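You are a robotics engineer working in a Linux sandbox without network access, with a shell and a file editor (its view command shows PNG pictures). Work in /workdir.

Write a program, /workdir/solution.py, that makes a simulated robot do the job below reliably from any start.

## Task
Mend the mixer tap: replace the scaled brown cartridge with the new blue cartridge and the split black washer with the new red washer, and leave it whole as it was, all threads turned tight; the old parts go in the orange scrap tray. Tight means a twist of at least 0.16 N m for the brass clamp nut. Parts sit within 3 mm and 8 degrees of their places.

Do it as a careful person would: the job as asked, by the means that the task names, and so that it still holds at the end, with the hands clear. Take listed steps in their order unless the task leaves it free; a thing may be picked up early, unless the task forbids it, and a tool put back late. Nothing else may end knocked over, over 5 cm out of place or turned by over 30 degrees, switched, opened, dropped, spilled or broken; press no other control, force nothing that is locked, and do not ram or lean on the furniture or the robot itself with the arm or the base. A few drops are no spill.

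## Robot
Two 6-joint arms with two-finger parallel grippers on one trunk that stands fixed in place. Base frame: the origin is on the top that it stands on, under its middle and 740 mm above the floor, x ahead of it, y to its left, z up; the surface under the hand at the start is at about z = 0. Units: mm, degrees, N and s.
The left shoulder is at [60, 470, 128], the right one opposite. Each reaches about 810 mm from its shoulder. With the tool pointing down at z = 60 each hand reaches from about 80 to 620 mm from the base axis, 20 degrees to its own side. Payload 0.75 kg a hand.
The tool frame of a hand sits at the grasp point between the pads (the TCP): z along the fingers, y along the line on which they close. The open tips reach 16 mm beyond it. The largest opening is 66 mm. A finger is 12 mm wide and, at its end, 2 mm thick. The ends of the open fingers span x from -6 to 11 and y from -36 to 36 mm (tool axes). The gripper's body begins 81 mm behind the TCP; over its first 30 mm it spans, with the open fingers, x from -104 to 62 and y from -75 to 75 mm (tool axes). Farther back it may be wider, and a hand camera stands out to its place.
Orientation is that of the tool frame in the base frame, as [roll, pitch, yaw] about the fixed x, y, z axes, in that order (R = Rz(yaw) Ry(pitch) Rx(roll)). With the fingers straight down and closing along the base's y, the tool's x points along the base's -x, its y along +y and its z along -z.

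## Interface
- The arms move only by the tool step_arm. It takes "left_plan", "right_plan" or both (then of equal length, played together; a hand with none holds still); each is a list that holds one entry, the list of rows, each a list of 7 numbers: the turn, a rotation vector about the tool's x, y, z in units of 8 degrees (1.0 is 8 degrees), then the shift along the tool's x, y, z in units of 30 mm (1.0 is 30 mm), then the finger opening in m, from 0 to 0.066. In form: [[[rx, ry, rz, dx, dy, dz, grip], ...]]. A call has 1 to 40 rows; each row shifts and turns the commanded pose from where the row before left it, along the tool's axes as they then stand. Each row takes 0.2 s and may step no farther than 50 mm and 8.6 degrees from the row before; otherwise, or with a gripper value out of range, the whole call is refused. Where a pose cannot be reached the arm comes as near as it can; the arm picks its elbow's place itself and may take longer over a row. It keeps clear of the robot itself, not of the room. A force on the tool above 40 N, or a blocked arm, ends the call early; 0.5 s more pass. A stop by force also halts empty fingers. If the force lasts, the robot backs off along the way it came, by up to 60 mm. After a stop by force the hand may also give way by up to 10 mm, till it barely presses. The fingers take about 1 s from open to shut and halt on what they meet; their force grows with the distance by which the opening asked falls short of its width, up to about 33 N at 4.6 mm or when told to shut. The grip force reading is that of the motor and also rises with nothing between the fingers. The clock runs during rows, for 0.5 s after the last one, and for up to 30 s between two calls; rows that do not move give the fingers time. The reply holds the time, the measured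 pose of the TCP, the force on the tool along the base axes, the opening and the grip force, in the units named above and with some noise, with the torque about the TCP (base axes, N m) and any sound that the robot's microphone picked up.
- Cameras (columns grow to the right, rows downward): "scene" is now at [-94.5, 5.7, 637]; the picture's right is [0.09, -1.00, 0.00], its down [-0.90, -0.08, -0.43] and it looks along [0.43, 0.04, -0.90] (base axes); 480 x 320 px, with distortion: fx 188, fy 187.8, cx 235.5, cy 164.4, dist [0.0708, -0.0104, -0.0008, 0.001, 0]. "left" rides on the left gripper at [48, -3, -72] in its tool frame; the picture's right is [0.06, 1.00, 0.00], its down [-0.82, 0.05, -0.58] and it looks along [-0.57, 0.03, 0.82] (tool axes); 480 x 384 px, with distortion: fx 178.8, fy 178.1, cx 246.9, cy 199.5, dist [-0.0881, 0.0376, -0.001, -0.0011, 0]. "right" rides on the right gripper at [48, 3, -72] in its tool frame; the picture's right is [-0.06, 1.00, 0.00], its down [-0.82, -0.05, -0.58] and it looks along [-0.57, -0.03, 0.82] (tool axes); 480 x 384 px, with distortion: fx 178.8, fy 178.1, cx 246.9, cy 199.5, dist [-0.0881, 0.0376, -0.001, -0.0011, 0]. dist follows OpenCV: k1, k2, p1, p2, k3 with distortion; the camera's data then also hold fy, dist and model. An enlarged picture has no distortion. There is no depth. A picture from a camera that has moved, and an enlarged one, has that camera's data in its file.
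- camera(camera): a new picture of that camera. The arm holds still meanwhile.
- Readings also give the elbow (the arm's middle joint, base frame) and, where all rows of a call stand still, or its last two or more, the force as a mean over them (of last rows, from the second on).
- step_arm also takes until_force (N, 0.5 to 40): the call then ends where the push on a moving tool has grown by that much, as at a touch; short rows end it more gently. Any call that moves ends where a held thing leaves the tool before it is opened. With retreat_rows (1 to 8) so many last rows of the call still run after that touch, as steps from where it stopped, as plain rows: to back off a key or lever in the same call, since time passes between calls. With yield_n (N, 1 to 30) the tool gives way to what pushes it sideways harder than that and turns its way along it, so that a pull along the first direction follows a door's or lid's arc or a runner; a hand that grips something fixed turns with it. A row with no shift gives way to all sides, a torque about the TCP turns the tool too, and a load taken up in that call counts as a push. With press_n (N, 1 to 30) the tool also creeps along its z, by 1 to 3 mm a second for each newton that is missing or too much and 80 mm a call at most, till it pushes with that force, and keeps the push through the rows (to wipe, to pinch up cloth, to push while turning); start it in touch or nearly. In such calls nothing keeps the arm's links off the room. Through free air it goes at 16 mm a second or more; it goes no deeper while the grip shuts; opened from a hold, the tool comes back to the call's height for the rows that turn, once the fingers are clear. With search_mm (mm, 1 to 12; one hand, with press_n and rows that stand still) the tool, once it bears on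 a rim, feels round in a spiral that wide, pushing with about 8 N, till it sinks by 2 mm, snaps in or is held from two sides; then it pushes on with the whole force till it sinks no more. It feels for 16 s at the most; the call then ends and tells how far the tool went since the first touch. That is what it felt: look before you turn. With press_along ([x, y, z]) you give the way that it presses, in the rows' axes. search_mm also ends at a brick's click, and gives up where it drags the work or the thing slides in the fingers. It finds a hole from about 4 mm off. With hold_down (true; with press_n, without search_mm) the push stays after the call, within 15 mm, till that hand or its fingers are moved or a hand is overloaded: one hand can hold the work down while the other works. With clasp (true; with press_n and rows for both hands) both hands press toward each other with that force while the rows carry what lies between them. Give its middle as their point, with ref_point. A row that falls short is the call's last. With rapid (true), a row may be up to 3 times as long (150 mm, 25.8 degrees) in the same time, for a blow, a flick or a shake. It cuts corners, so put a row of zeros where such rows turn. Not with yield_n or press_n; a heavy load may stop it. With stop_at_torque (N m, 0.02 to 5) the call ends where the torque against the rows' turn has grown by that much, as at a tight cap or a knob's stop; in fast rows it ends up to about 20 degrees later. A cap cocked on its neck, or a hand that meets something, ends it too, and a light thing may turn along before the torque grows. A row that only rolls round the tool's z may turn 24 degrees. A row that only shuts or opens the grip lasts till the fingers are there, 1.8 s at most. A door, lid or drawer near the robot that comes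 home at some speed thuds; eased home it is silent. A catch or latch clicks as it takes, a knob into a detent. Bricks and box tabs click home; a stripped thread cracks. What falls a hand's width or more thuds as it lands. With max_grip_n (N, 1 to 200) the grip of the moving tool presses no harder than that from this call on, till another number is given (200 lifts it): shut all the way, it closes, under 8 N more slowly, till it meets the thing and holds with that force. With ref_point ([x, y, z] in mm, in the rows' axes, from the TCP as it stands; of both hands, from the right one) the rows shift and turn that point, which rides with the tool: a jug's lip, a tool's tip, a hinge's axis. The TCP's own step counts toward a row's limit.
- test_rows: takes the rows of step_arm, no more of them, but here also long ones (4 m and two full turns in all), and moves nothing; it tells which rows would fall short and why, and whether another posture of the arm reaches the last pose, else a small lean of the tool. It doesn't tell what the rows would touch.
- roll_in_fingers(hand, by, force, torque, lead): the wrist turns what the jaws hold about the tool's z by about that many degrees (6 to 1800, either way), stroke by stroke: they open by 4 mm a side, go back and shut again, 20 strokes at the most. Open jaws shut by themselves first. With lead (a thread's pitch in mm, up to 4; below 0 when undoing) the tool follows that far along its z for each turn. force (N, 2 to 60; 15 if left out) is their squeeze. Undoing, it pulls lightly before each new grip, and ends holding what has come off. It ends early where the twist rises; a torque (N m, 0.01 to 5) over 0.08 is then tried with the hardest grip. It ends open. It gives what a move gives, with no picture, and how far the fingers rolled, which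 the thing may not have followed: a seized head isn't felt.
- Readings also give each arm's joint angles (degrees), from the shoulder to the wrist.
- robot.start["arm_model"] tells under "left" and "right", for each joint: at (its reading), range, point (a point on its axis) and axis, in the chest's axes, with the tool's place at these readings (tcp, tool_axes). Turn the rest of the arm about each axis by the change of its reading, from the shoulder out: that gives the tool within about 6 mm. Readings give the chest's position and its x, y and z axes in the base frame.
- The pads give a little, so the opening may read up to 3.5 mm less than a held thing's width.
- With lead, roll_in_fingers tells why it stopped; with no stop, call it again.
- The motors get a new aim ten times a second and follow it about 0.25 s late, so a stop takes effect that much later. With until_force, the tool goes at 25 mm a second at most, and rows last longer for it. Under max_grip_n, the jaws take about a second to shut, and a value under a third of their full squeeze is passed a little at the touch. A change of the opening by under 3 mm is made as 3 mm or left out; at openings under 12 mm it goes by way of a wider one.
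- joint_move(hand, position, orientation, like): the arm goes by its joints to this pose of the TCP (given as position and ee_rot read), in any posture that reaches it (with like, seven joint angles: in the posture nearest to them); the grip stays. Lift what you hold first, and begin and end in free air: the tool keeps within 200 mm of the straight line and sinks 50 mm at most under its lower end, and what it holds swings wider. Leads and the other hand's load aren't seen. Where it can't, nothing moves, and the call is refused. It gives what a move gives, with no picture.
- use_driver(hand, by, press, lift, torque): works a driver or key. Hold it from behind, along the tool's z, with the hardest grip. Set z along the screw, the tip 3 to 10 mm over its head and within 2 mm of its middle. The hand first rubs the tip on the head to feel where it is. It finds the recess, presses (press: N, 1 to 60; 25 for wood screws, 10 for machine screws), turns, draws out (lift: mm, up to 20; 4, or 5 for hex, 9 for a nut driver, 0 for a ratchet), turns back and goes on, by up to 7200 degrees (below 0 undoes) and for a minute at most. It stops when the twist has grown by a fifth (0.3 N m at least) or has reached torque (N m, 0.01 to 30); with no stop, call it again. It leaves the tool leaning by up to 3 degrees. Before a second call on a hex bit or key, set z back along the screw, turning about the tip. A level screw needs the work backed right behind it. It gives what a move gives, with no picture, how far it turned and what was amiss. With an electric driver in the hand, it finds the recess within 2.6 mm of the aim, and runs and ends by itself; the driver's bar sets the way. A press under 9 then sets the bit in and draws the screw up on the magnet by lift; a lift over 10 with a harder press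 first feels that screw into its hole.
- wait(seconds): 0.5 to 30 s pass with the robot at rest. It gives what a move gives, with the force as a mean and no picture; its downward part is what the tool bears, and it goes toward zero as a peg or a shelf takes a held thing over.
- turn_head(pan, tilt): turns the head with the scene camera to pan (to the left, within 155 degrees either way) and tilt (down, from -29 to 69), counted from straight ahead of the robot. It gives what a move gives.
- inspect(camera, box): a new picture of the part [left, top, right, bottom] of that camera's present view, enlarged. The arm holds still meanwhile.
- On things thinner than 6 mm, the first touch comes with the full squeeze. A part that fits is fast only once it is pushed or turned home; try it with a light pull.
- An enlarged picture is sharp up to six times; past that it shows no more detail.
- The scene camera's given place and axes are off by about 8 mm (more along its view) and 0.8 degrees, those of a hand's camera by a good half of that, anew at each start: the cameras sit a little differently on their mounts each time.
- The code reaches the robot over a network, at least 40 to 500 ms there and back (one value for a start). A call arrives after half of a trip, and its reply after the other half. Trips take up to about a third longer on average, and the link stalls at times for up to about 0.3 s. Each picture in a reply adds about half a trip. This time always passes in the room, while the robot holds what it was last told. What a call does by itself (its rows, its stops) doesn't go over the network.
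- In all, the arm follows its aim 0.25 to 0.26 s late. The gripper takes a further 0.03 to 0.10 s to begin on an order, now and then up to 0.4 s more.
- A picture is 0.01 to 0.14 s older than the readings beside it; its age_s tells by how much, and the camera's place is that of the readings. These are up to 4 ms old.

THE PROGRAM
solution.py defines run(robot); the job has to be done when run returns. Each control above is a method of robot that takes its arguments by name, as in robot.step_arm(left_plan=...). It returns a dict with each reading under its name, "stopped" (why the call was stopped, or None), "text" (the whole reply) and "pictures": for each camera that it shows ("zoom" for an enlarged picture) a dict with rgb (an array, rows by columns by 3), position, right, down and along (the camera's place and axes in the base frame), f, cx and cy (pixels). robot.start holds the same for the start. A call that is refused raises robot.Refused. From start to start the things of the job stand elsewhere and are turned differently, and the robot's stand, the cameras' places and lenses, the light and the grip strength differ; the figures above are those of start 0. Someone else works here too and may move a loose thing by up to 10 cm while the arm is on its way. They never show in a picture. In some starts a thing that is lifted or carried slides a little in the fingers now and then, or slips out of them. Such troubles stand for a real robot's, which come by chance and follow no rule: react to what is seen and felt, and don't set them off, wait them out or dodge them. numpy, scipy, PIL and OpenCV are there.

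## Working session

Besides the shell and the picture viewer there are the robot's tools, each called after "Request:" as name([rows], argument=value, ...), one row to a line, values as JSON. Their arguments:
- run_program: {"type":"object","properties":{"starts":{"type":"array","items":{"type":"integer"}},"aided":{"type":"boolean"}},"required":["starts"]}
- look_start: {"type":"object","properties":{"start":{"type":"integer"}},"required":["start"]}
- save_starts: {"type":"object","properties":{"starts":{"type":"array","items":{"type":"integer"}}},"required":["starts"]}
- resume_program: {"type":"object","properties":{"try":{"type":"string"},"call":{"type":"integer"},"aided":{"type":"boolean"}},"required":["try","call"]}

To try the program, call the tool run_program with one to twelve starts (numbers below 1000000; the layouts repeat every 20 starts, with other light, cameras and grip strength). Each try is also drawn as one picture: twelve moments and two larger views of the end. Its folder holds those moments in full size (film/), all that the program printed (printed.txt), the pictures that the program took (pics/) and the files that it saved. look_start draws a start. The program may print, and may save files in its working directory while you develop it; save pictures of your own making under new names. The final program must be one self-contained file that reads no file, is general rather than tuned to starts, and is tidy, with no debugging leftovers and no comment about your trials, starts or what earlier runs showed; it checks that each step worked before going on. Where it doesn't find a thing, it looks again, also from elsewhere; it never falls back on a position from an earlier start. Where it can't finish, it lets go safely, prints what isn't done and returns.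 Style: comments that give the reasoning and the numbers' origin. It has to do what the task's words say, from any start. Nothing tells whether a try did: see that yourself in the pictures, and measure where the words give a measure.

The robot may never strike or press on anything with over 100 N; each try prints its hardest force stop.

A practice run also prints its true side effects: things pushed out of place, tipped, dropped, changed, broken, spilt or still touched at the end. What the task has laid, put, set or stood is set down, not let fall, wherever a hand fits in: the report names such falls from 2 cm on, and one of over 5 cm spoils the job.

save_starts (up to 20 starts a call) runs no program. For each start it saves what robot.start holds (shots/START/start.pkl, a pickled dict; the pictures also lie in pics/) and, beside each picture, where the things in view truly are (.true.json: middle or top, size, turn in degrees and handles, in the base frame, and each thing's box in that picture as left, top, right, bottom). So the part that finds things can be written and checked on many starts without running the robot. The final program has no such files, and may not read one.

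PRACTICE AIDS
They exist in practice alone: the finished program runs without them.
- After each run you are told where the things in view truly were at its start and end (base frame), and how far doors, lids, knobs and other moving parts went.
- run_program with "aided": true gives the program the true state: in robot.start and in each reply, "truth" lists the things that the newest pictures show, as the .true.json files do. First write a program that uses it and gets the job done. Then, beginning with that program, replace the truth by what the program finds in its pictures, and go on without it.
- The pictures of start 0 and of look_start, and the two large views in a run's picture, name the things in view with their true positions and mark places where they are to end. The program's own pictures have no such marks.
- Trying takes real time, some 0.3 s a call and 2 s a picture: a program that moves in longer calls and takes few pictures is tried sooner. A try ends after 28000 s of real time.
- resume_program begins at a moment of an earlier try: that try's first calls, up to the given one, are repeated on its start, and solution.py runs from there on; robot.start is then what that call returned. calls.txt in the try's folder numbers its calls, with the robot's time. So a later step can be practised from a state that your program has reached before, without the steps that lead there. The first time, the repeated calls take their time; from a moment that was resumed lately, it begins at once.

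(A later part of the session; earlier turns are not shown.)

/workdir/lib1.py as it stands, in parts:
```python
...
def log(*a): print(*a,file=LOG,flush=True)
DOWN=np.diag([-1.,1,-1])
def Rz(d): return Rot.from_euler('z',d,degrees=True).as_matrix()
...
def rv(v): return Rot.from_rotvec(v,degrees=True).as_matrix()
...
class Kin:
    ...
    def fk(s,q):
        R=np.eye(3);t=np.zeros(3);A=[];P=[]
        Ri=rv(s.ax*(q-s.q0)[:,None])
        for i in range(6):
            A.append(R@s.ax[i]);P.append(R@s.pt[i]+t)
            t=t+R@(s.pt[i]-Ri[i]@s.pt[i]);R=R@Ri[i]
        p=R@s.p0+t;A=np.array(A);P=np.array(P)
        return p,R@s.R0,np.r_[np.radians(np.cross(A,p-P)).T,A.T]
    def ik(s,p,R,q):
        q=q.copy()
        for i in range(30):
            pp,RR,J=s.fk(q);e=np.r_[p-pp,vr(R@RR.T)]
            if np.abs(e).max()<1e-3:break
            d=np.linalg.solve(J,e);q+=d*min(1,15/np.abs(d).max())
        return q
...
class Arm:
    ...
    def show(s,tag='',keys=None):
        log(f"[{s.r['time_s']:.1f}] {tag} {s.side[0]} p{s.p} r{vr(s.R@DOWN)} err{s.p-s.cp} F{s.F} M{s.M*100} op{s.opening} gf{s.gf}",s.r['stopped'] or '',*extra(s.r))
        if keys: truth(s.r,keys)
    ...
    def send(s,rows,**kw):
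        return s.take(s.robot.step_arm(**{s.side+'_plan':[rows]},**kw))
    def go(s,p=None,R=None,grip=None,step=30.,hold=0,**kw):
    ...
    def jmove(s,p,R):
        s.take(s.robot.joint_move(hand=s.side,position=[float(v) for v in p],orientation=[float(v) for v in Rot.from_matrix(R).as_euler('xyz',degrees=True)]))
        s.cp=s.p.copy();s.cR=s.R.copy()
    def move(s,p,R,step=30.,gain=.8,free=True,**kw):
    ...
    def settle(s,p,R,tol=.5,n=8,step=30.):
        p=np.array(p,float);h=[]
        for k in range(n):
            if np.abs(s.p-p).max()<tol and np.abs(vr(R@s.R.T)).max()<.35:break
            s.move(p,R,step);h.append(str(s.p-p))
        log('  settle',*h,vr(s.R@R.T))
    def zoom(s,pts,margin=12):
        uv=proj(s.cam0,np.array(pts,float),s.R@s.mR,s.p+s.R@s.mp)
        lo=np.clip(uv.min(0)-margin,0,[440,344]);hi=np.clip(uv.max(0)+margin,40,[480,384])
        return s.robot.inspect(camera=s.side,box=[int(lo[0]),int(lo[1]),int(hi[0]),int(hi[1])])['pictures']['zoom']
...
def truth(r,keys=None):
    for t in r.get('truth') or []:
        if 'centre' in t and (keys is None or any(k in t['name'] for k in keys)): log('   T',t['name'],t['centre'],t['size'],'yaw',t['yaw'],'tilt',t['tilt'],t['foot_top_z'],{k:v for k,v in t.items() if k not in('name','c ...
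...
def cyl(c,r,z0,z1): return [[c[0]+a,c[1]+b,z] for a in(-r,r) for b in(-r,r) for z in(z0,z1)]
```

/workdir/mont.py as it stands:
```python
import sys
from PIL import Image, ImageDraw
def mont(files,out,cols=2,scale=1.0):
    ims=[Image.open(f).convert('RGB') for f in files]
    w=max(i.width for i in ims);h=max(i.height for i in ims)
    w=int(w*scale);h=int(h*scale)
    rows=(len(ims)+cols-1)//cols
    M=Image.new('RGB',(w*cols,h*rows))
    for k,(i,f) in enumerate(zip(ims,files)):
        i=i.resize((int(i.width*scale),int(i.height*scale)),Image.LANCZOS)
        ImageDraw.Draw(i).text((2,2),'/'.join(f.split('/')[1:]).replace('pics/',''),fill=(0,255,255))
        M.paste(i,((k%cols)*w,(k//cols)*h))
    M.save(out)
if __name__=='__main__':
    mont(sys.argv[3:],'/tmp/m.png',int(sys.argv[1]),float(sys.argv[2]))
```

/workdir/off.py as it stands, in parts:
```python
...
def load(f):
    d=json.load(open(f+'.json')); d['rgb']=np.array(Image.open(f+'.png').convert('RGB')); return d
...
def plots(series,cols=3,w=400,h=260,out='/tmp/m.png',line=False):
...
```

```bash
cd /workdir; d=$(ls -d runs/*|tail -1); cat $d/log.txt ; python3 mont.py 3 1 $(ls $d/pics/*zoom.png|tail -9); tail -1 $d/calls.txt
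```

```text
[69.9] up r p[234.3  -5.7 205.1] r[-1.1 -1.1 -2.2] err[-0.6 -1.7  8.0] F[-3.3 -8.1 -6.6] M[35.0 -4.0 -2.0] op50.1 gf33.1 
   T chrome shroud [230.0, -3.0, 197.0] [51.0, 51.0, 44.0] yaw -90.0 tilt 1 [175.0, 220.0] 
  settle [ 0.2 -2.6  8.8] [ 0.0  0.7 -3.2] [0.0 0.1 2.7] [-0.1  0.0 -3.9] [ 0.1 -0.2  3.8] [-0.1 -0.1 -1.8] [-0.4 -0.4  0.8] [-0.0 -0.3 -0.1]
  settle [-0.9 -0.6 -1.0] [0.7 0.6 0.7] [-0.0  0.1 -0.2]
[82.6] down r p[ 304.4 -293.3   32.8] r[-1.9 -0.7 -2.3] err[ 3.2  1.7 20.6] F[-2.0 -1.9 -2.3] M[ 33.0 -37.0   1.0] op50.0 gf32.7 stopped in row 5 (right hand): the force on the tool changed by as much as was asked; the commanded pose now lies on the row's line, as far along as the tool got stopped in row 5 (right hand): the force on the tool changed by as much as was asked; the commanded pose now lies on the row's line, as far along as the tool got
   T chrome shroud [302.0, -290.0, 22.0] [51.0, 51.0, 44.0] yaw -90.0 tilt 0 [0.0, 45.0] 
[83.8] hold r p[ 304.3 -293.5   32.9] r[-1.9 -0.6 -2.3] err[-0.1 -0.2  0.1] F[-0.5 -0.2 -1.3] M[ 21.0 -20.0  -2.0] op50.0 gf32.7 
   T chrome shroud [301.0, -290.0, 23.0] [51.0, 51.0, 44.0] yaw -90.0 tilt 1 [0.0, 45.0] 
[85.3] open r p[ 304.0 -293.3   32.8] r[-1.9 -0.6 -2.2] err[-0.4  0.0  0.0] F[ 1.1  1.0 -1.0] M[  7.0 -19.0   7.0] op66.0 gf0.0 
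   T chrome shroud [301.0, -290.0, 22.0] [51.0, 51.0, 44.0] yaw -90.0 tilt 0 [0.0, 45.0] 
  settle [ 0.5 -0.6  0.2] [-0.5  1.0  0.0] [ 0.2 -0.1  0.3]
  settle [ 0.4  0.7 -5.4] [ 0.4  0.9 -4.7] [0.0 0.6 2.3] [ 2.2 -1.4  3.2] [-2.0  0.7 -1.6] [ 0.3  0.4 -0.5] [-0.0  0.0  0.1]
   T brass clamp nut [230.0, 0.0, 108.0] [43.0, 43.0, 39.0] yaw -90.0 tilt 0 [89.0, 127.0] 
   T scaled brown cartridge [229.0, 0.0, 107.0] [30.0, 33.0, 82.0] yaw -90.0 tilt 0 [66.0, 148.0] 
  settle [ 1.3 -0.7  1.1] [ 0.7 -0.5 -1.9] [-1.4  1.7 -1.3] [1.6 0.6 1.4] [-0.3 -0.2 -1.6] [ 1.0 -1.3  0.7] [1.1 0.9 2.1] [-0.3 -0.9 -2.0] [-0.2  0.1 -0.0]
   T brass clamp nut [230.0, 0.0, 108.0] [43.0, 43.0, 39.0] yaw -90.0 tilt 0 [89.0, 127.0] 
   T scaled brown cartridge [229.0, 0.0, 107.0] [30.0, 33.0, 82.0] yaw -90.0 tilt 0 [66.0, 148.0] 
[149.2] roll r p[233.3  -3.9 109.1] r[   1.2   -1.5 -115.8] err[ 1.9  0.7 -4.8] F[1.0 4.5 2.0] M[  0.0  55.0 -17.0] op43.9 gf33.1 the arm has no room for the strokes fingers rolled: -173.0 strokes: 6 stopped: the arm has no room for the strokes
   T brass clamp nut [230.0, 0.0, 109.0] [43.0, 43.0, 39.0] yaw 80.0 tilt 0 [89.0, 128.0] 
[210.0] roll r p[233.3  -3.4  93.6] r[   1.1   -3.4 -114.9] err[  1.9   1.2 -20.3] F[-1.5 -4.3  2.1] M[  5.0 -16.0 -18.0] op66.0 gf0.0  fingers rolled: -57.0 strokes: 3
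   T brass clamp nut [230.0, 0.0, 109.0] [43.0, 43.0, 39.0] yaw 134.0 tilt 0 [89.0, 128.0] 
[245.4] roll r p[235.7  -4.0  96.5] r[ -3.0   2.7 176.3] err[  4.3   0.6 -17.4] F[-2.1 -6.1 -2.2] M[30.0 -6.0  2.0] op64.2 gf0.0 it turns too hard, or the strokes slip, at about 1.63 N m fingers rolled: -6.0 strokes: 3 stopped: it turns too hard, or the strokes slip, at about 1.63 N m
   T brass clamp nut [230.0, 0.0, 109.0] [43.0, 43.0, 39.0] yaw 134.0 tilt 0 [89.0, 128.0] 
   T brass clamp nut [230.0, 0.0, 109.0] [43.0, 43.0, 39.0] yaw 134.0 tilt 0 [89.0, 128.0] 
102 245.9 s inspect
```

View /tmp/m.png

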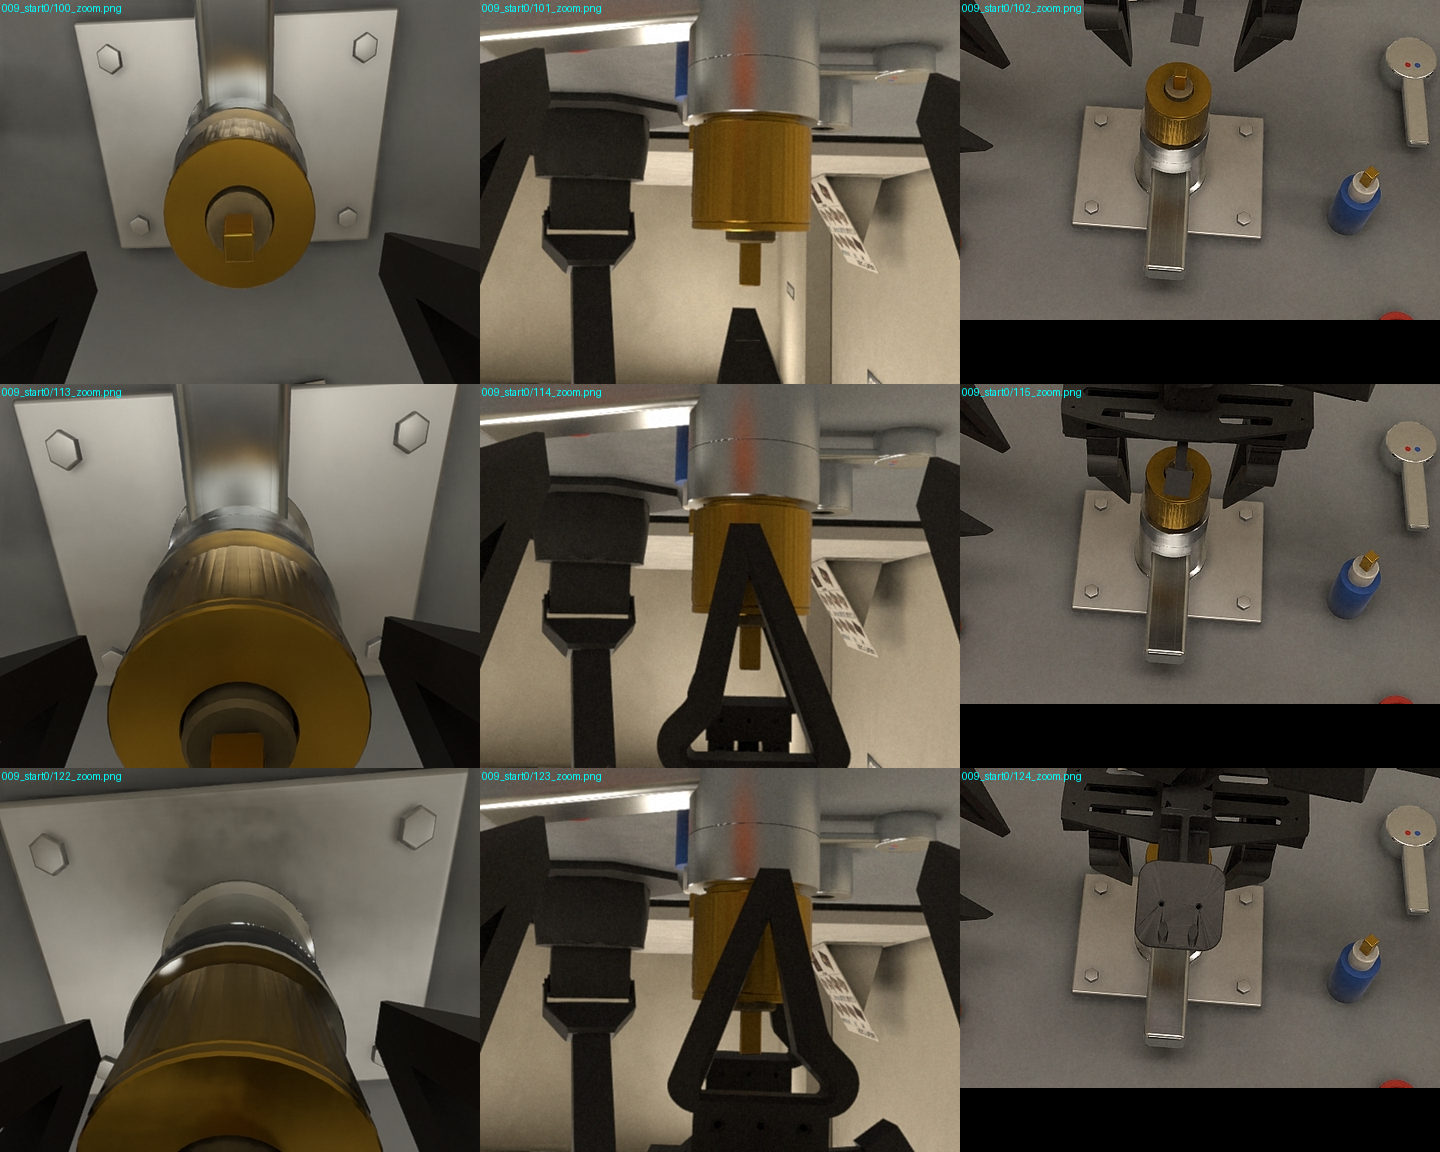

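```bash
cd /workdir; tail -8 runs/009_start0/calls.txt; cat > body.py <<'EOF'
def run(robot):
    st0=pickle.load(open('/workdir/shots/0/start.pkl','rb'))
    r=robot.wait(seconds=.5);robot.start=r
    R=Arm(robot,'right',st0);L=Arm(robot,'left',st0)
    tap=np.array([230,0,0.]);off=np.array([-4.5,4,5.]);RD=rv([-1.6,-.8,-2.5])@DOWN
    def look(z0=60,z1=180):
        r=robot.inspect(camera='right',box=[150,60,340,215])
        L.zoom(cyl(tap,25,z0,z1),2)
        truth(robot.inspect(camera='scene',box=[215,120,290,190]),['nut','scaled','split'])
    def roll(deg,**kw):
        n=int(np.ceil(abs(deg)/20));r=R.send([[0,0,deg/n/8,0,0,0,R.grip]]*n,**kw);R.cR=R.cR@Rz(deg);return r
    p0=tap+[0,0,117]-off
    for k in range(10):
        roll(90 if k==0 else 180);R.show('back')
        R.settle(p0,RD@Rz(90),tol=1,n=4)
        R.go(grip=0,hold=1);R.show('grip',['nut'])
        roll(-180);R.show('turned',['nut']);robot.inspect(camera='scene',box=[215,120,290,190])
        z=R.p[2];R.go(R.cp+[0,0,10],step=3,hold=2);R.show('pull',['nut'])
        if R.p[2]>z+3:break
        R.go(R.cp-[0,0,10],step=5)
        R.go(grip=62,hold=1);p0[2]+=.75
    look()
EOF
cat lib1.py body.py > solution.py
```

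```text
95 103.7 s inspect
96 103.8 s inspect
97 149.2 s roll_in_fingers
98 210.0 s roll_in_fingers
99 245.4 s roll_in_fingers
100 245.5 s inspect
101 245.7 s inspect
102 245.9 s inspect
```

Request:
resume_program(try="runs/009_start0", call=93, aided=true)

```text
start 0: the program ran to its end; ended at 196 s after 72 calls; force stops 0; side effects: mixer nut is still touched; picture: runs/010_start0/film.png
truly, at the start (base frame, mm): new blue cartridge middle [202.0, -143.0, 41.0], turned 46.0 degrees; new red washer middle [108.0, -177.0, 4.0], turned 168.0 degrees; chrome shroud middle [230.0, 0.0, 108.0], turned -90.0 degrees; mixer handle middle [199.0, 0.0, 145.0], turned -90.0 degrees; scrap tray top [151.0, 247.0, 4.0], turned -124.0 degrees; leaflet middle [530.0, -131.0, 133.0], turned -79.0 degrees; orange scrap tray middle [151.0, 247.0, 13.0], turned -124.0 degrees
truly, at the end (base frame, mm): new blue cartridge middle [202.0, -143.0, 41.0], turned 46.0 degrees; new red washer middle [108.0, -177.0, 4.0], turned 168.0 degrees; brass clamp nut middle [232.0, 0.0, 120.0], turned 89.0 degrees; chrome shroud middle [301.0, -290.0, 22.0], turned -90.0 degrees; mixer handle middle [315.0, -197.0, 11.0], turned -89.0 degrees; scaled brown cartridge middle [229.0, 0.0, 107.0], turned -90.0 degrees; split black washer middle [230.0, 0.0, 120.0], turned -90.0 degrees; scrap tray top [151.0, 247.0, 4.0], turned -124.0 degrees; orange scrap tray middle [151.0, 247.0, 13.0], turned -124.0 degrees; leaflet middle [530.0, -131.0, 133.0], turned -79.0 degrees
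```

```bash
cd /workdir; d=$(ls -d runs/*|tail -1); cat $d/log.txt | sed 's/\[[0-9., ]*\] yaw/yaw/' ; python3 mont.py 3 1 $(ls $d/pics/*zoom.png|tail -3); tail -1 $d/calls.txt
```

```text
[106.2] back r p[231.6  -3.5 109.0] r[ -0.7  -1.9 -92.2] err[-1.9  0.6 -0.9] F[ 3.1  9.8 -1.5] M[6.0 6.0 1.0] op66.0 gf0.0 
  settle [-1.9  0.4 -1.4] [0.5 0.0 0.8] [-0.0  0.0 -0.1]
[109.8] grip r p[233.6  -4.2 113.1] r[ -0.8  -1.9 -92.3] err[-3.6 -0.3 -2.0] F[-0.0  1.9 -2.4] M[-8.0  0.0  3.0] op42.7 gf32.8 
   T brass clamp nut [230.0, 0.0, 108.0] yaw -90.0 tilt 0 [89.0, 127.0] 
[112.3] turned r p[233.3  -3.0 114.0] r[-1.5  0.6 87.1] err[-3.9  0.9 -1.1] F[-0.3  2.4 -2.5] M[28.0  9.0 -5.0] op42.7 gf33.1 
   T brass clamp nut [230.0, 0.0, 109.0] yaw 90.0 tilt 0 [89.0, 128.0] 
[114.3] pull r p[233.3  -4.4 116.6] r[-1.9  1.0 87.3] err[-3.9 -0.5 -8.5] F[ -4.6 -10.8 -21.1] M[45.0 -7.0 -9.0] op42.7 gf32.6 
   T brass clamp nut [230.0, 0.0, 109.0] yaw 90.0 tilt 0 [89.0, 128.0] 
[119.2] back r p[235.4  -4.2 114.1] r[ -0.6  -1.8 -92.2] err[-1.8 -0.3 -1.0] F[ 6.1 15.2  0.2] M[-30.0   0.0  -3.0] op61.6 gf0.1 
  settle [-0.9 -0.8 -1.8] [ 0.5 -1.0  1.8] [ 0.8 -0.1  0.8] [ 0.2 -0.1 -0.1]
[123.7] grip r p[233.5  -3.2 113.5] r[ -0.4  -1.8 -92.8] err[0.2 0.7 9.2] F[0.9 2.0 2.1] M[-11.0  14.0   2.0] op42.6 gf32.9 
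   T brass clamp nut [230.0, 0.0, 109.0] yaw 90.0 tilt 0 [89.0, 128.0] 
[126.1] turned r p[233.3  -3.9 113.9] r[-1.8  0.4 86.4] err[-0.0 -0.0  9.6] F[ 4.3 11.2 10.2] M[-43.0  44.0  -8.0] op42.6 gf33.2 
   T brass clamp nut [230.0, 0.0, 109.0] yaw -91.0 tilt 0 [90.0, 129.0] 
[128.1] pull r p[233.2  -3.8 114.0] r[-1.9  0.5 86.5] err[-0.1  0.1 -0.3] F[ -3.8 -11.7 -14.3] M[56.0 -5.0 -3.0] op42.6 gf33.1 
   T brass clamp nut [230.0, 0.0, 109.0] yaw -91.0 tilt 0 [90.0, 129.0] 
[132.9] back r p[231.9  -3.1 113.1] r[ -0.4  -1.9 -92.3] err[-1.4  0.8  8.8] F[-2.6 -6.3 -0.7] M[8.0 2.0 0.0] op61.6 gf0.0 
  settle [-2.4  0.9  1.6] [-1.1 -2.6 -2.4] [1.8 2.7 4.4] [ 0.3 -1.2 -3.2] [-0.4  0.1 -0.5]
[138.2] grip r p[233.7  -5.0 110.2] r[ -1.0  -2.2 -92.8] err[ 0.1  0.5 -5.1] F[ 4.9 13.4  0.1] M[-49.0  31.0  -1.0] op42.7 gf33.0 
   T brass clamp nut [230.0, 0.0, 109.0] yaw -91.0 tilt 0 [90.0, 129.0] 
[140.6] turned r p[233.3  -2.2 110.8] r[-1.6  0.0 87.0] err[-0.3  3.3 -4.5] F[ 7.8 22.7  0.1] M[12.0 18.0 -1.0] op42.7 gf32.8 
   T brass clamp nut [230.0, 0.0, 110.0] yaw 90.0 tilt 0 [91.0, 130.0] 
[142.7] pull r p[233.3  -3.2 112.0] r[-1.7  0.4 87.2] err[ -0.3   2.3 -13.3] F[  0.3   1.2 -18.9] M[ 54.0 -15.0  -5.0] op42.7 gf33.0 
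   T brass clamp nut [230.0, 0.0, 110.0] yaw 90.0 tilt 0 [91.0, 130.0] 
[147.3] back r p[233.1  -6.5 111.2] r[ -0.7  -2.1 -92.1] err[-0.5 -1.0 -4.1] F[-0.1  2.8 -4.9] M[26.0 -9.0 -1.0] op61.6 gf0.1 
  settle [-0.2 -1.5  1.2] [0.2 0.8 1.5] [-0.7 -0.2 -2.0] [-0.5 -0.2  2.5] [ 0.3  0.2 -0.5]
[152.1] grip r p[233.5  -3.6 117.0] r[ -0.7  -1.2 -93.1] err[-1.8  0.1 -9.8] F[ 0.0  1.1 -4.3] M[ 35.0 -20.0   1.0] op42.7 gf32.7 
   T brass clamp nut [230.0, 0.0, 110.0] yaw 89.0 tilt 0 [91.0, 130.0] 
[154.6] turned r p[233.6  -3.4 118.1] r[-1.1  0.7 86.3] err[-1.7  0.3 -8.7] F[ 6.3 18.2  1.2] M[-40.0  50.0  -5.0] op42.7 gf32.9 
   T brass clamp nut [230.0, 0.0, 111.0] yaw -91.0 tilt 0 [92.0, 130.0] 
[156.6] pull r p[233.2  -4.3 120.2] r[-1.5  0.8 86.6] err[ -2.1  -0.6 -16.6] F[ -4.8 -10.6 -22.8] M[ 43.0 -14.0  -6.0] op42.7 gf32.5 
   T brass clamp nut [230.0, 0.0, 111.0] yaw -91.0 tilt 0 [92.0, 130.0] 
[161.6] back r p[235.6  -4.1 119.3] r[ -0.3  -1.3 -93.1] err[ 0.3 -0.4 -7.5] F[ 0.9  3.1 -4.0] M[17.0  3.0  4.0] op61.6 gf0.0 
  settle [ 2.0 -2.0 -0.6] [-0.8  0.3 -0.5] [-0.0  0.2  0.1]
[164.7] grip r p[233.6  -3.1 115.0] r[ -0.7  -1.7 -92.1] err[ 2.2 -1.3  4.8] F[ -4.2 -12.9  -0.7] M[35.0  1.0 -4.0] op42.7 gf32.6 
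   T brass clamp nut [230.0, 0.0, 111.0] yaw -91.0 tilt 0 [92.0, 130.0] 
[167.2] turned r p[233.4  -4.2 115.6] r[-2.0  1.0 87.4] err[ 2.0 -2.4  5.4] F[ -6.7 -19.6   0.4] M[ 46.0 -19.0   0.0] op42.7 gf32.5 
   T brass clamp nut [230.0, 0.0, 112.0] yaw 89.0 tilt 0 [92.0, 131.0] 
[169.1] pull r p[233.4  -4.0 115.7] r[-2.4  1.7 87.5] err[ 2.0 -2.2 -4.5] F[ -5.9 -18.6 -12.2] M[ 49.0 -33.0  -3.0] op42.7 gf32.4 
   T brass clamp nut [230.0, 0.0, 112.0] yaw 89.0 tilt 0 [92.0, 131.0] 
[173.8] back r p[232.2  -0.5 112.4] r[ -0.9  -1.6 -91.5] err[0.8 1.3 2.2] F[-2.8 -9.2 -2.6] M[ 31.0 -19.0   6.0] op61.7 gf0.0 
  settle [ 0.9  0.2 -1.7] [-0.5 -0.5  0.2] [-0.0  0.0  0.2]
[176.9] grip r p[233.6  -4.2 116.5] r[ -0.7  -1.4 -92.1] err[-0.5  3.2 -4.4] F[ 5.9 17.6  1.1] M[-48.0  26.0  -5.0] op42.7 gf33.0 
   T brass clamp nut [230.0, 0.0, 112.0] yaw 89.0 tilt 0 [92.0, 131.0] 
[179.3] turned r p[233.3  -3.1 117.3] r[-0.9  0.5 86.9] err[-0.8  4.3 -3.6] F[ 3.7 10.1 -0.2] M[35.0 34.0 -4.0] op42.7 gf33.0 
   T brass clamp nut [230.0, 0.0, 112.0] yaw -91.0 tilt 0 [93.0, 132.0] 
[181.3] pull r p[233.4  -3.4 118.2] r[-1.2  0.5 87.2] err[ -0.7   4.0 -12.7] F[ -1.3  -2.9 -16.8] M[ 53.0 -14.0  -6.0] op42.7 gf33.2 
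   T brass clamp nut [230.0, 0.0, 112.0] yaw -90.0 tilt 0 [93.0, 132.0] 
[186.0] back r p[232.7  -5.6 116.2] r[ -1.0  -1.6 -91.8] err[-1.4  1.8 -4.7] F[-0.8 -2.6 -5.2] M[ 34.0 -15.0   0.0] op61.7 gf0.0 
  settle [0.8 1.9 1.6] [-0.6 -0.5 -2.1] [-0.3 -0.5  2.0] [0.3 0.5 2.5] [ 0.4 -0.4  0.0]
[191.3] grip r p[233.5  -3.6 116.6] r[ -0.5  -1.9 -92.5] err[-4.0 -2.4  2.6] F[-0.7  0.3  4.3] M[-37.0  19.0   8.0] op42.7 gf33.5 
   T brass clamp nut [230.0, 0.0, 112.0] yaw -90.0 tilt 0 [93.0, 132.0] 
[193.8] turned r p[233.5  -3.2 116.8] r[-1.8  0.4 87.0] err[-4.0 -2.0  2.8] F[-4.5 -8.3  1.7] M[25.0 -9.0 -4.0] op42.7 gf32.9 
   T brass clamp nut [230.0, 0.0, 113.0] yaw 89.0 tilt 1 [93.0, 132.0] 
[195.8] pull r p[235.2  -3.4 124.4] r[-1.9  0.7 87.0] err[-2.3 -2.2  0.4] F[ -5.2 -13.2  -4.3] M[39.0 -4.0 -1.0] op42.7 gf32.2 
   T brass clamp nut [232.0, 0.0, 120.0] yaw 89.0 tilt 0 [100.0, 140.0] 
   T brass clamp nut [232.0, 0.0, 120.0] yaw 89.0 tilt 0 [100.0, 140.0] 
   T scaled brown cartridge [229.0, 0.0, 107.0] yaw -90.0 tilt 0 [66.0, 148.0] 
165 196.2 s inspect
```

View /tmp/m.png

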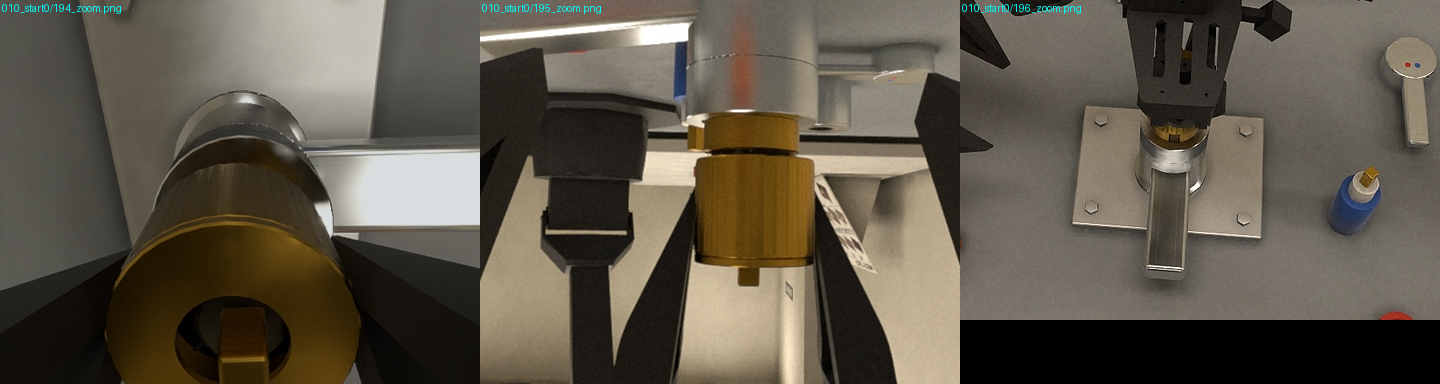

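```bash
cd /workdir; cat > body.py <<'EOF'
def run(robot):
    st0=pickle.load(open('/workdir/shots/0/start.pkl','rb'))
    r=robot.wait(seconds=.5);robot.start=r
    R=Arm(robot,'right',st0);L=Arm(robot,'left',st0);R.grip=0
    tap=np.array([230,0,0.]);off=np.array([-4.5,4,5.]);RD=rv([-1.6,-.8,-2.5])@DOWN
    def look(z0=60,z1=180):
        r=robot.inspect(camera='right',box=[150,60,340,215])
        L.zoom(cyl(tap,25,z0,z1),2)
        truth(robot.inspect(camera='scene',box=[215,120,290,190]),['scaled','split'])
    def to(p,**k): R.settle(np.array(p,float)-off,RD,**k)
    def down(xy,z,keys):
        to([*xy,z+12],tol=1)
        R.move(R.p+[0,0,-4],RD)
        R.go(R.cp+[0,0,-20],step=2,until_force=4);R.show('down',keys)
        R.cp,R.cR=R.p.copy(),R.R.copy()
        R.go(grip=66,hold=2);R.show('open',keys)
        R.move(R.p+[0,0,80],RD)
    R.go(R.cp+[0,0,60],step=5);R.show('up',['nut'])
    to([200,-260,185],tol=5)
    down([200,-260],28,['nut'])
    to([200,-260,195],tol=5)
    to(tap+[0,0,180],tol=1);look()
    R.go(grip=46);to(tap+[0,0,133]);look()
    R.go(grip=0,hold=2,max_grip_n=10);R.show('grip',['split','scaled']);look()
    for i in range(4):
        R.go(R.cp+[0,0,10],step=3,hold=2);R.show('pull',['split','scaled'])
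    to([120,-100,180],tol=5)
    down([120,-100],17,['split'])
    to([120,-100,180],tol=5)
    to(tap+[0,0,180],tol=1);look()
    to(tap+[0,0,118])
    R.go(grip=0,hold=2,max_grip_n=200);R.show('grip',['scaled']);look()
    for i in range(6):
        R.go(R.cp+[0,0,10],step=3,hold=2);R.show('pull',['scaled'])
    look()
    to([120,-250,180],tol=5)
    down([120,-250],52,['scaled'])
    to([120,-250,180],tol=5)
    to(tap+[0,0,150],tol=1);look()
    R.zoom(cyl(tap,22,80,100),2)
    to(tap+[48,0,130],tol=1);R.zoom(cyl(tap,22,80,100),2)
    to(tap+[-20,0,130],tol=1);R.zoom(cyl(tap,22,80,100),2)
EOF
cat lib1.py body.py > solution.py
```

```text
(no output)
```

Request:
resume_program(try="runs/010_start0", call=162, aided=true)

```text
start 0: the program ran to its end; ended at 313 s after 116 calls; force stops 0; side effects: none; picture: runs/011_start0/film.png
truly, at the start (base frame, mm): new blue cartridge middle [202.0, -143.0, 41.0], turned 46.0 degrees; new red washer middle [108.0, -177.0, 4.0], turned 168.0 degrees; chrome shroud middle [230.0, 0.0, 108.0], turned -90.0 degrees; mixer handle middle [199.0, 0.0, 145.0], turned -90.0 degrees; scrap tray top [151.0, 247.0, 4.0], turned -124.0 degrees; leaflet middle [530.0, -131.0, 133.0], turned -79.0 degrees; orange scrap tray middle [151.0, 247.0, 13.0], turned -124.0 degrees
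truly, at the end (base frame, mm): new blue cartridge middle [202.0, -143.0, 41.0], turned 46.0 degrees; new red washer middle [108.0, -177.0, 4.0], turned 168.0 degrees; brass clamp nut middle [201.0, -259.0, 19.0], turned -1.0 degrees; chrome shroud middle [301.0, -290.0, 22.0], turned -90.0 degrees; mixer handle middle [315.0, -197.0, 11.0], turned -89.0 degrees; scaled brown cartridge middle [115.0, -249.0, 41.0], turned -90.0 degrees; split black washer middle [114.0, -249.0, 64.0], turned 59.0 degrees; scrap tray top [151.0, 247.0, 4.0], turned -124.0 degrees; orange scrap tray middle [151.0, 247.0, 13.0], turned -124.0 degrees; leaflet middle [530.0, -131.0, 133.0], turned -79.0 degrees
```

```bash
cd /workdir; d=$(ls -d runs/*|tail -1); cat $d/log.txt | grep -v settle | sed 's/stopped in row.*/STOP/' ; python3 mont.py 3 .8 $(ls $d/pics/*zoom.png|tail -24 | sed -n '1,2p;7,8p;10,11p;13,14p;16,17p;19,24p'); tail -1 $d/calls.txt
```

```text
[199.9] up r p[235.9  -3.3 182.7] r[-1.9  0.8 87.0] err[ 0.8 -0.1 -1.9] F[ -5.1 -12.3  -6.7] M[34.0 -7.0  1.0] op42.7 gf33.0 
   T brass clamp nut [233.0, -1.0, 178.0] [43.0, 43.0, 39.0] yaw 89.0 tilt 0 [159.0, 198.0] 
[207.8] down r p[ 203.8 -263.8   25.8] r[-1.6 -0.7 -2.5] err[ 3.2  3.9 21.5] F[ 2.3  2.0 -0.2] M[ 5.0  3.0 -2.0] op42.7 gf32.7 STOP
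   T brass clamp nut [201.0, -259.0, 19.0] [43.0, 43.0, 39.0] yaw -1.0 tilt 0 [0.0, 39.0] 
[209.3] open r p[ 202.7 -264.3   25.5] r[-1.9 -0.9 -2.6] err[-1.1 -0.5 -0.3] F[ 2.3  2.5 -2.0] M[ 36.0 -15.0  -5.0] op65.7 gf0.0 
   T brass clamp nut [201.0, -259.0, 19.0] [43.0, 43.0, 39.0] yaw -1.0 tilt 0 [0.0, 39.0] 
   T scaled brown cartridge [229.0, 0.0, 107.0] [30.0, 33.0, 82.0] yaw -90.0 tilt 0 [66.0, 148.0] 
   T split black washer [230.0, 0.0, 120.0] [31.0, 31.0, 8.0] yaw -90.0 tilt 0 [116.0, 124.0] 
   T scaled brown cartridge [229.0, 0.0, 107.0] [30.0, 33.0, 82.0] yaw -90.0 tilt 0 [66.0, 148.0] 
   T split black washer [230.0, 0.0, 120.0] [31.0, 31.0, 8.0] yaw -90.0 tilt 0 [116.0, 124.0] 
[227.1] grip r p[234.5  -3.5 124.6] r[-1.6 -1.0 -2.6] err[0.7 0.2 4.2] F[1.0 2.0 4.2] M[-28.0  17.0  -2.0] op30.5 gf9.6 
   T scaled brown cartridge [229.0, 0.0, 107.0] [30.0, 33.0, 82.0] yaw -90.0 tilt 0 [66.0, 148.0] 
   T split black washer [230.0, 0.0, 120.0] [31.0, 31.0, 8.0] yaw -90.0 tilt 0 [116.0, 124.0] 
   T scaled brown cartridge [229.0, 0.0, 107.0] [30.0, 33.0, 82.0] yaw -90.0 tilt 0 [66.0, 148.0] 
   T split black washer [230.0, 0.0, 120.0] [31.0, 31.0, 8.0] yaw -90.0 tilt 0 [116.0, 124.0] 
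[229.4] pull r p[233.7  -3.9 128.4] r[-1.9 -0.9 -2.4] err[-0.1 -0.2 -2.0] F[-2.8 -8.5 -5.3] M[39.0 -5.0  5.0] op30.5 gf8.7 
   T scaled brown cartridge [228.0, 0.0, 107.0] [30.0, 33.0, 82.0] yaw -90.0 tilt 1 [66.0, 148.0] 
   T split black washer [229.0, -1.0, 124.0] [31.0, 31.0, 8.0] yaw -90.0 tilt 0 [120.0, 128.0] 
[231.3] pull r p[233.6  -4.1 137.2] r[-2.2 -0.9 -2.5] err[-0.2 -0.4 -3.2] F[-2.7 -7.9 -4.6] M[33.0 -9.0  3.0] op30.5 gf8.9 
   T scaled brown cartridge [228.0, -1.0, 107.0] [30.0, 33.0, 82.0] yaw -90.0 tilt 1 [66.0, 149.0] 
   T split black washer [229.0, -1.0, 133.0] [31.0, 31.0, 8.0] yaw -90.0 tilt 0 [128.0, 137.0] 
[233.1] pull r p[233.3  -4.7 144.8] r[-2.4 -0.7 -2.5] err[-0.5 -1.0 -5.6] F[-2.0 -5.2 -5.0] M[ 38.0 -10.0   1.0] op30.5 gf8.8 
   T scaled brown cartridge [228.0, -1.0, 107.0] [30.0, 33.0, 82.0] yaw -90.0 tilt 1 [66.0, 149.0] 
   T split black washer [229.0, -2.0, 140.0] [31.0, 31.0, 8.0] yaw -90.0 tilt 1 [136.0, 145.0] 
[234.9] pull r p[233.4  -4.5 154.7] r[-2.5 -0.7 -2.5] err[-0.4 -0.8 -5.7] F[-1.8 -4.6 -5.5] M[ 37.0 -10.0   3.0] op30.5 gf9.1 
   T scaled brown cartridge [228.0, -1.0, 107.0] [30.0, 33.0, 82.0] yaw -90.0 tilt 1 [66.0, 149.0] 
   T split black washer [229.0, -2.0, 150.0] [31.0, 31.0, 8.0] yaw -90.0 tilt 1 [146.0, 154.0] 
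[248.0] down r p[ 126.4 -104.2   13.4] r[-1.9 -1.0 -2.3] err[-0.8  3.8 21.0] F[1.5 8.1 0.4] M[-31.0  13.0  -8.0] op0.0 gf0.2 STOP
   T split black washer [226.0, -2.0, 131.0] [31.0, 31.0, 8.0] yaw 59.0 tilt 33 [116.0, 146.0] 
[250.1] open r p[ 127.4 -107.9   14.1] r[-2.5 -1.1 -2.4] err[ 1.0 -3.7  0.7] F[ 0.2 -0.7  3.2] M[-38.0   9.0   2.0] op66.0 gf0.1 
   T split black washer [226.0, -2.0, 131.0] [31.0, 31.0, 8.0] yaw 59.0 tilt 33 [116.0, 146.0] 
   T scaled brown cartridge [228.0, -1.0, 108.0] [30.0, 33.0, 82.0] yaw -89.0 tilt 3 [66.0, 150.0] 
   T split black washer [226.0, -2.0, 131.0] [31.0, 31.0, 8.0] yaw 59.0 tilt 33 [116.0, 146.0] 
[262.2] grip r p[234.4  -4.6 112.3] r[-1.6 -0.5 -2.3] err[-0.6  0.8 -4.3] F[ 4.8 13.4  0.3] M[-47.0  20.0  -3.0] op28.8 gf33.5 
   T scaled brown cartridge [228.0, -1.0, 108.0] [30.0, 33.0, 82.0] yaw -89.0 tilt 3 [66.0, 150.0] 
   T scaled brown cartridge [228.0, -1.0, 108.0] [30.0, 33.0, 82.0] yaw -89.0 tilt 3 [66.0, 150.0] 
   T split black washer [226.0, -2.0, 131.0] [31.0, 31.0, 8.0] yaw 59.0 tilt 33 [116.0, 146.0] 
[264.6] pull r p[234.0  -4.6 114.7] r[-1.7 -0.5 -2.3] err[ -1.0   0.8 -11.9] F[  0.6   1.7 -15.0] M[ 49.0 -18.0   3.0] op28.8 gf32.7 
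   T scaled brown cartridge [228.0, -1.0, 110.0] [30.0, 33.0, 82.0] yaw -89.0 tilt 3 [68.0, 152.0] 
[266.4] pull r p[233.8  -4.6 121.5] r[-2.0 -0.4 -2.3] err[ -1.2   0.8 -15.1] F[ -1.3  -2.6 -19.5] M[ 54.0 -24.0   4.0] op28.8 gf33.2 
   T scaled brown cartridge [227.0, -1.0, 117.0] [30.0, 33.0, 82.0] yaw -89.0 tilt 4 [74.0, 159.0] 
[268.2] pull r p[233.6  -4.9 130.4] r[-2.3 -0.3 -2.3] err[ -1.4   0.5 -16.2] F[ -1.0  -1.8 -19.8] M[ 56.0 -29.0   0.0] op28.8 gf33.1 
   T scaled brown cartridge [227.0, -2.0, 126.0] [30.0, 33.0, 82.0] yaw -89.0 tilt 3 [83.0, 168.0] 
[270.1] pull r p[232.7  -4.6 140.2] r[-2.6 -0.2 -2.2] err[ -2.3   0.8 -16.4] F[  0.3   1.7 -14.6] M[ 46.0 -17.0   3.0] op28.8 gf33.0 
   T scaled brown cartridge [226.0, -2.0, 135.0] [30.0, 33.0, 82.0] yaw -89.0 tilt 3 [93.0, 178.0] 
[271.9] pull r p[232.8  -6.1 156.3] r[-2.1 -0.3 -2.3] err[ -2.2  -0.7 -10.3] F[ 1.2  4.2 -6.7] M[33.0 -8.0 -3.0] op28.8 gf33.2 
   T scaled brown cartridge [226.0, -3.0, 152.0] [30.0, 33.0, 82.0] yaw -89.0 tilt 4 [109.0, 194.0] 
[273.7] pull r p[233.3  -5.8 168.6] r[-1.9 -0.4 -2.3] err[-1.7 -0.4 -8.0] F[ 0.7  1.1 -6.6] M[37.0 -7.0  1.0] op28.8 gf32.9 
   T scaled brown cartridge [227.0, -3.0, 164.0] [30.0, 33.0, 82.0] yaw -89.0 tilt 4 [121.0, 206.0] 
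   T scaled brown cartridge [227.0, -3.0, 164.0] [30.0, 33.0, 82.0] yaw -89.0 tilt 4 [122.0, 206.0] 
   T split black washer [225.0, -4.0, 187.0] [31.0, 31.0, 8.0] yaw 60.0 tilt 34 [172.0, 203.0] 
[292.2] down r p[ 121.0 -255.1   47.6] r[-1.9 -0.6 -2.5] err[ 1.0  2.8 21.0] F[-0.9 -2.7 -2.1] M[36.0 -7.0 -1.0] op28.7 gf32.5 STOP
   T scaled brown cartridge [113.0, -250.0, 42.0] [30.0, 33.0, 82.0] yaw -90.0 tilt 3 [0.0, 84.0] 
[294.0] open r p[ 121.0 -255.2   47.6] r[-1.9 -0.8 -2.5] err[ 0.0 -0.1  0.0] F[ 1.1  1.7 -1.9] M[18.0  6.0 -3.0] op65.7 gf0.0 
   T scaled brown cartridge [115.0, -249.0, 41.0] [30.0, 33.0, 82.0] yaw -90.0 tilt 0 [0.0, 82.0] 
   T scaled brown cartridge [115.0, -249.0, 41.0] [30.0, 33.0, 82.0] yaw -90.0 tilt 0 [0.0, 82.0] 
   T split black washer [114.0, -249.0, 64.0] [31.0, 31.0, 8.0] yaw 59.0 tilt 30 [50.0, 79.0] 
278 313.2 s inspect
```

View /tmp/m.png

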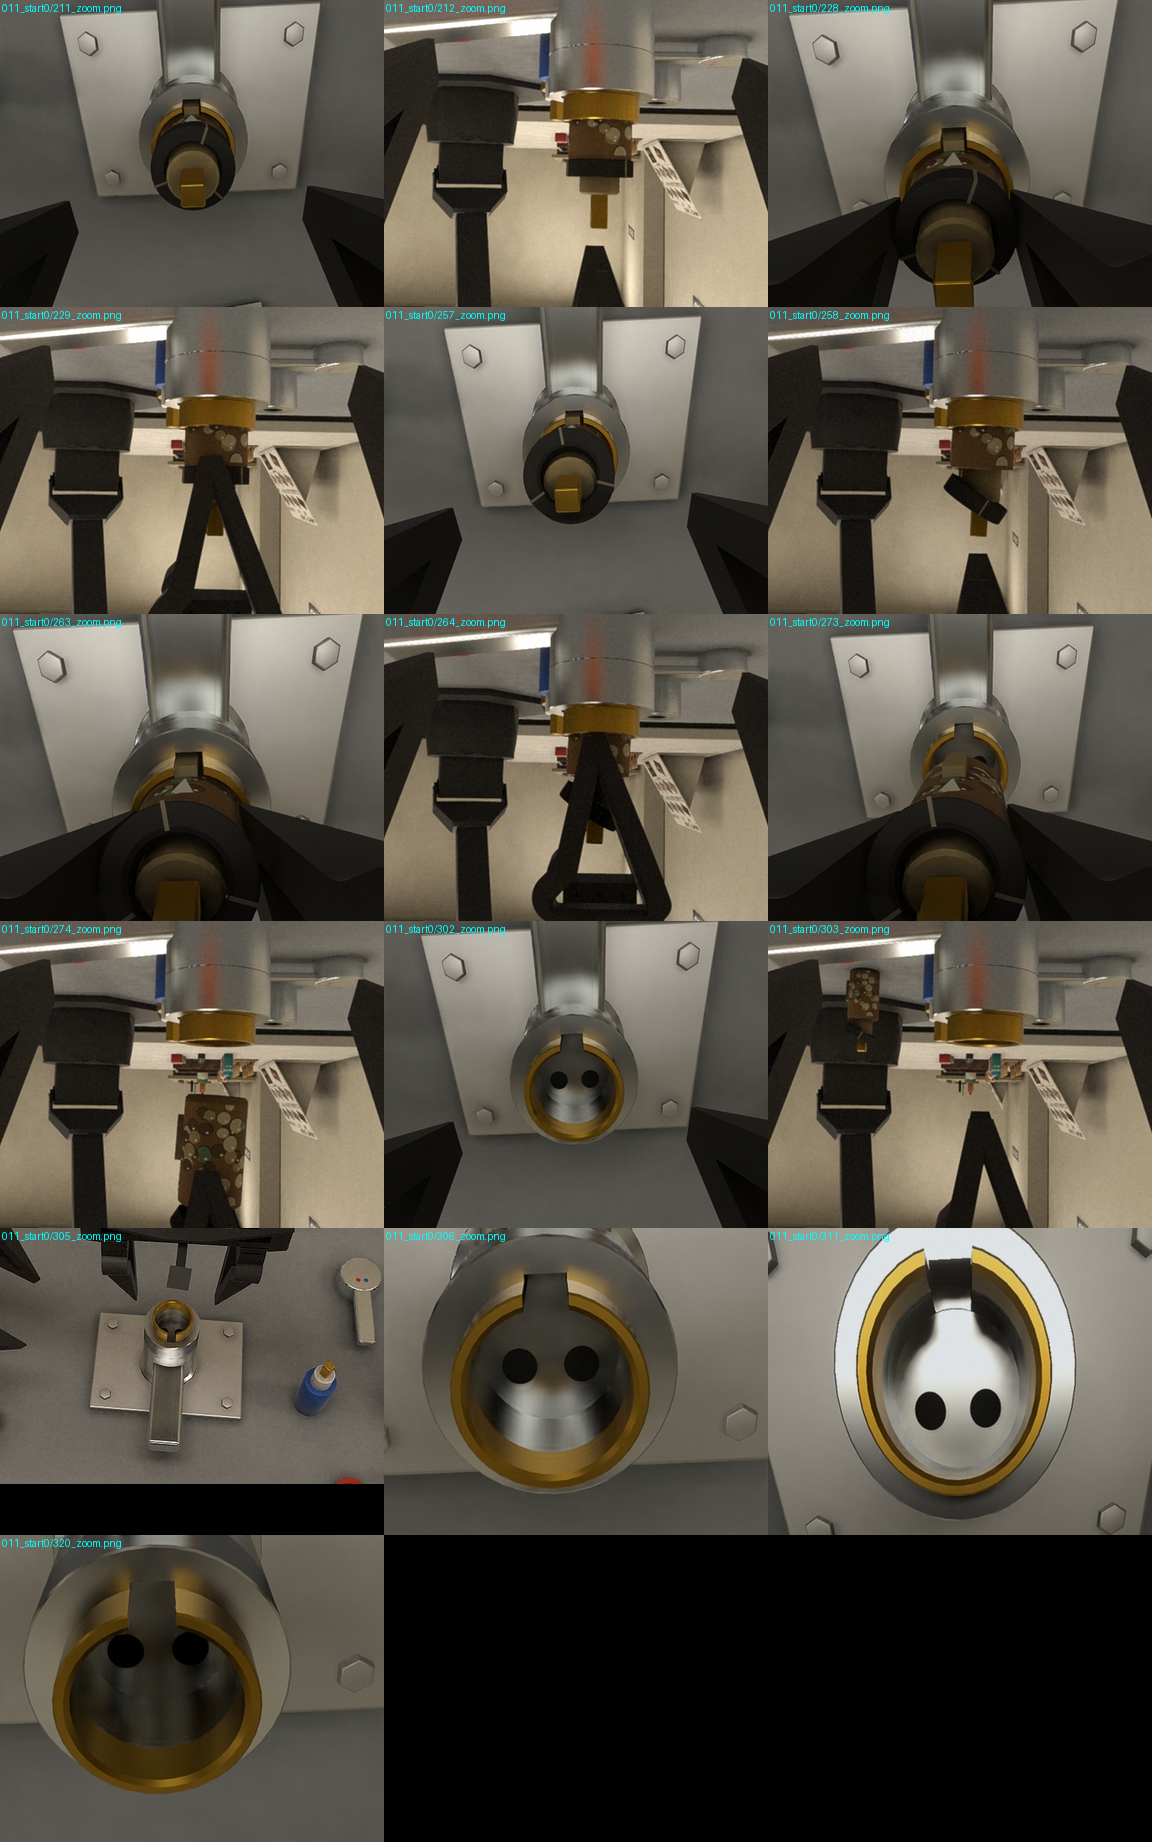

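```bash
cd /workdir
cat > body.py <<'EOF'
def run(robot):
    R=Arm(robot,'right');L=Arm(robot,'left')
    L.jmove([230,330,250],DOWN);R.jmove([230,-100,220],DOWN)
    out=[]
    for p in ([230,0,190],[180,-100,190],[300,-290,60]):
        R.go([*p[:2],200],DOWN);R.go(p)
        qc=R.K.ik(R.cp,R.cR,R.q);rec=[]
        st=np.array([.08,.2,.15,.1,.1,.1])
        for d in [1]*12+[-1]*22+[1]*22+[-4]*5+[4]*5+[0]*3:
            qc=qc+d*st;R.go(*R.K.fk(qc)[:2]);rec.append(np.r_[qc,R.q,R.F,R.M])
        out.append(np.array(rec));R.go([*p[:2],200],DOWN)
    pickle.dump(out,open('fr.pkl','wb'))
EOF
cat lib1.py body.py > solution.py
```

```text
(no output)
```

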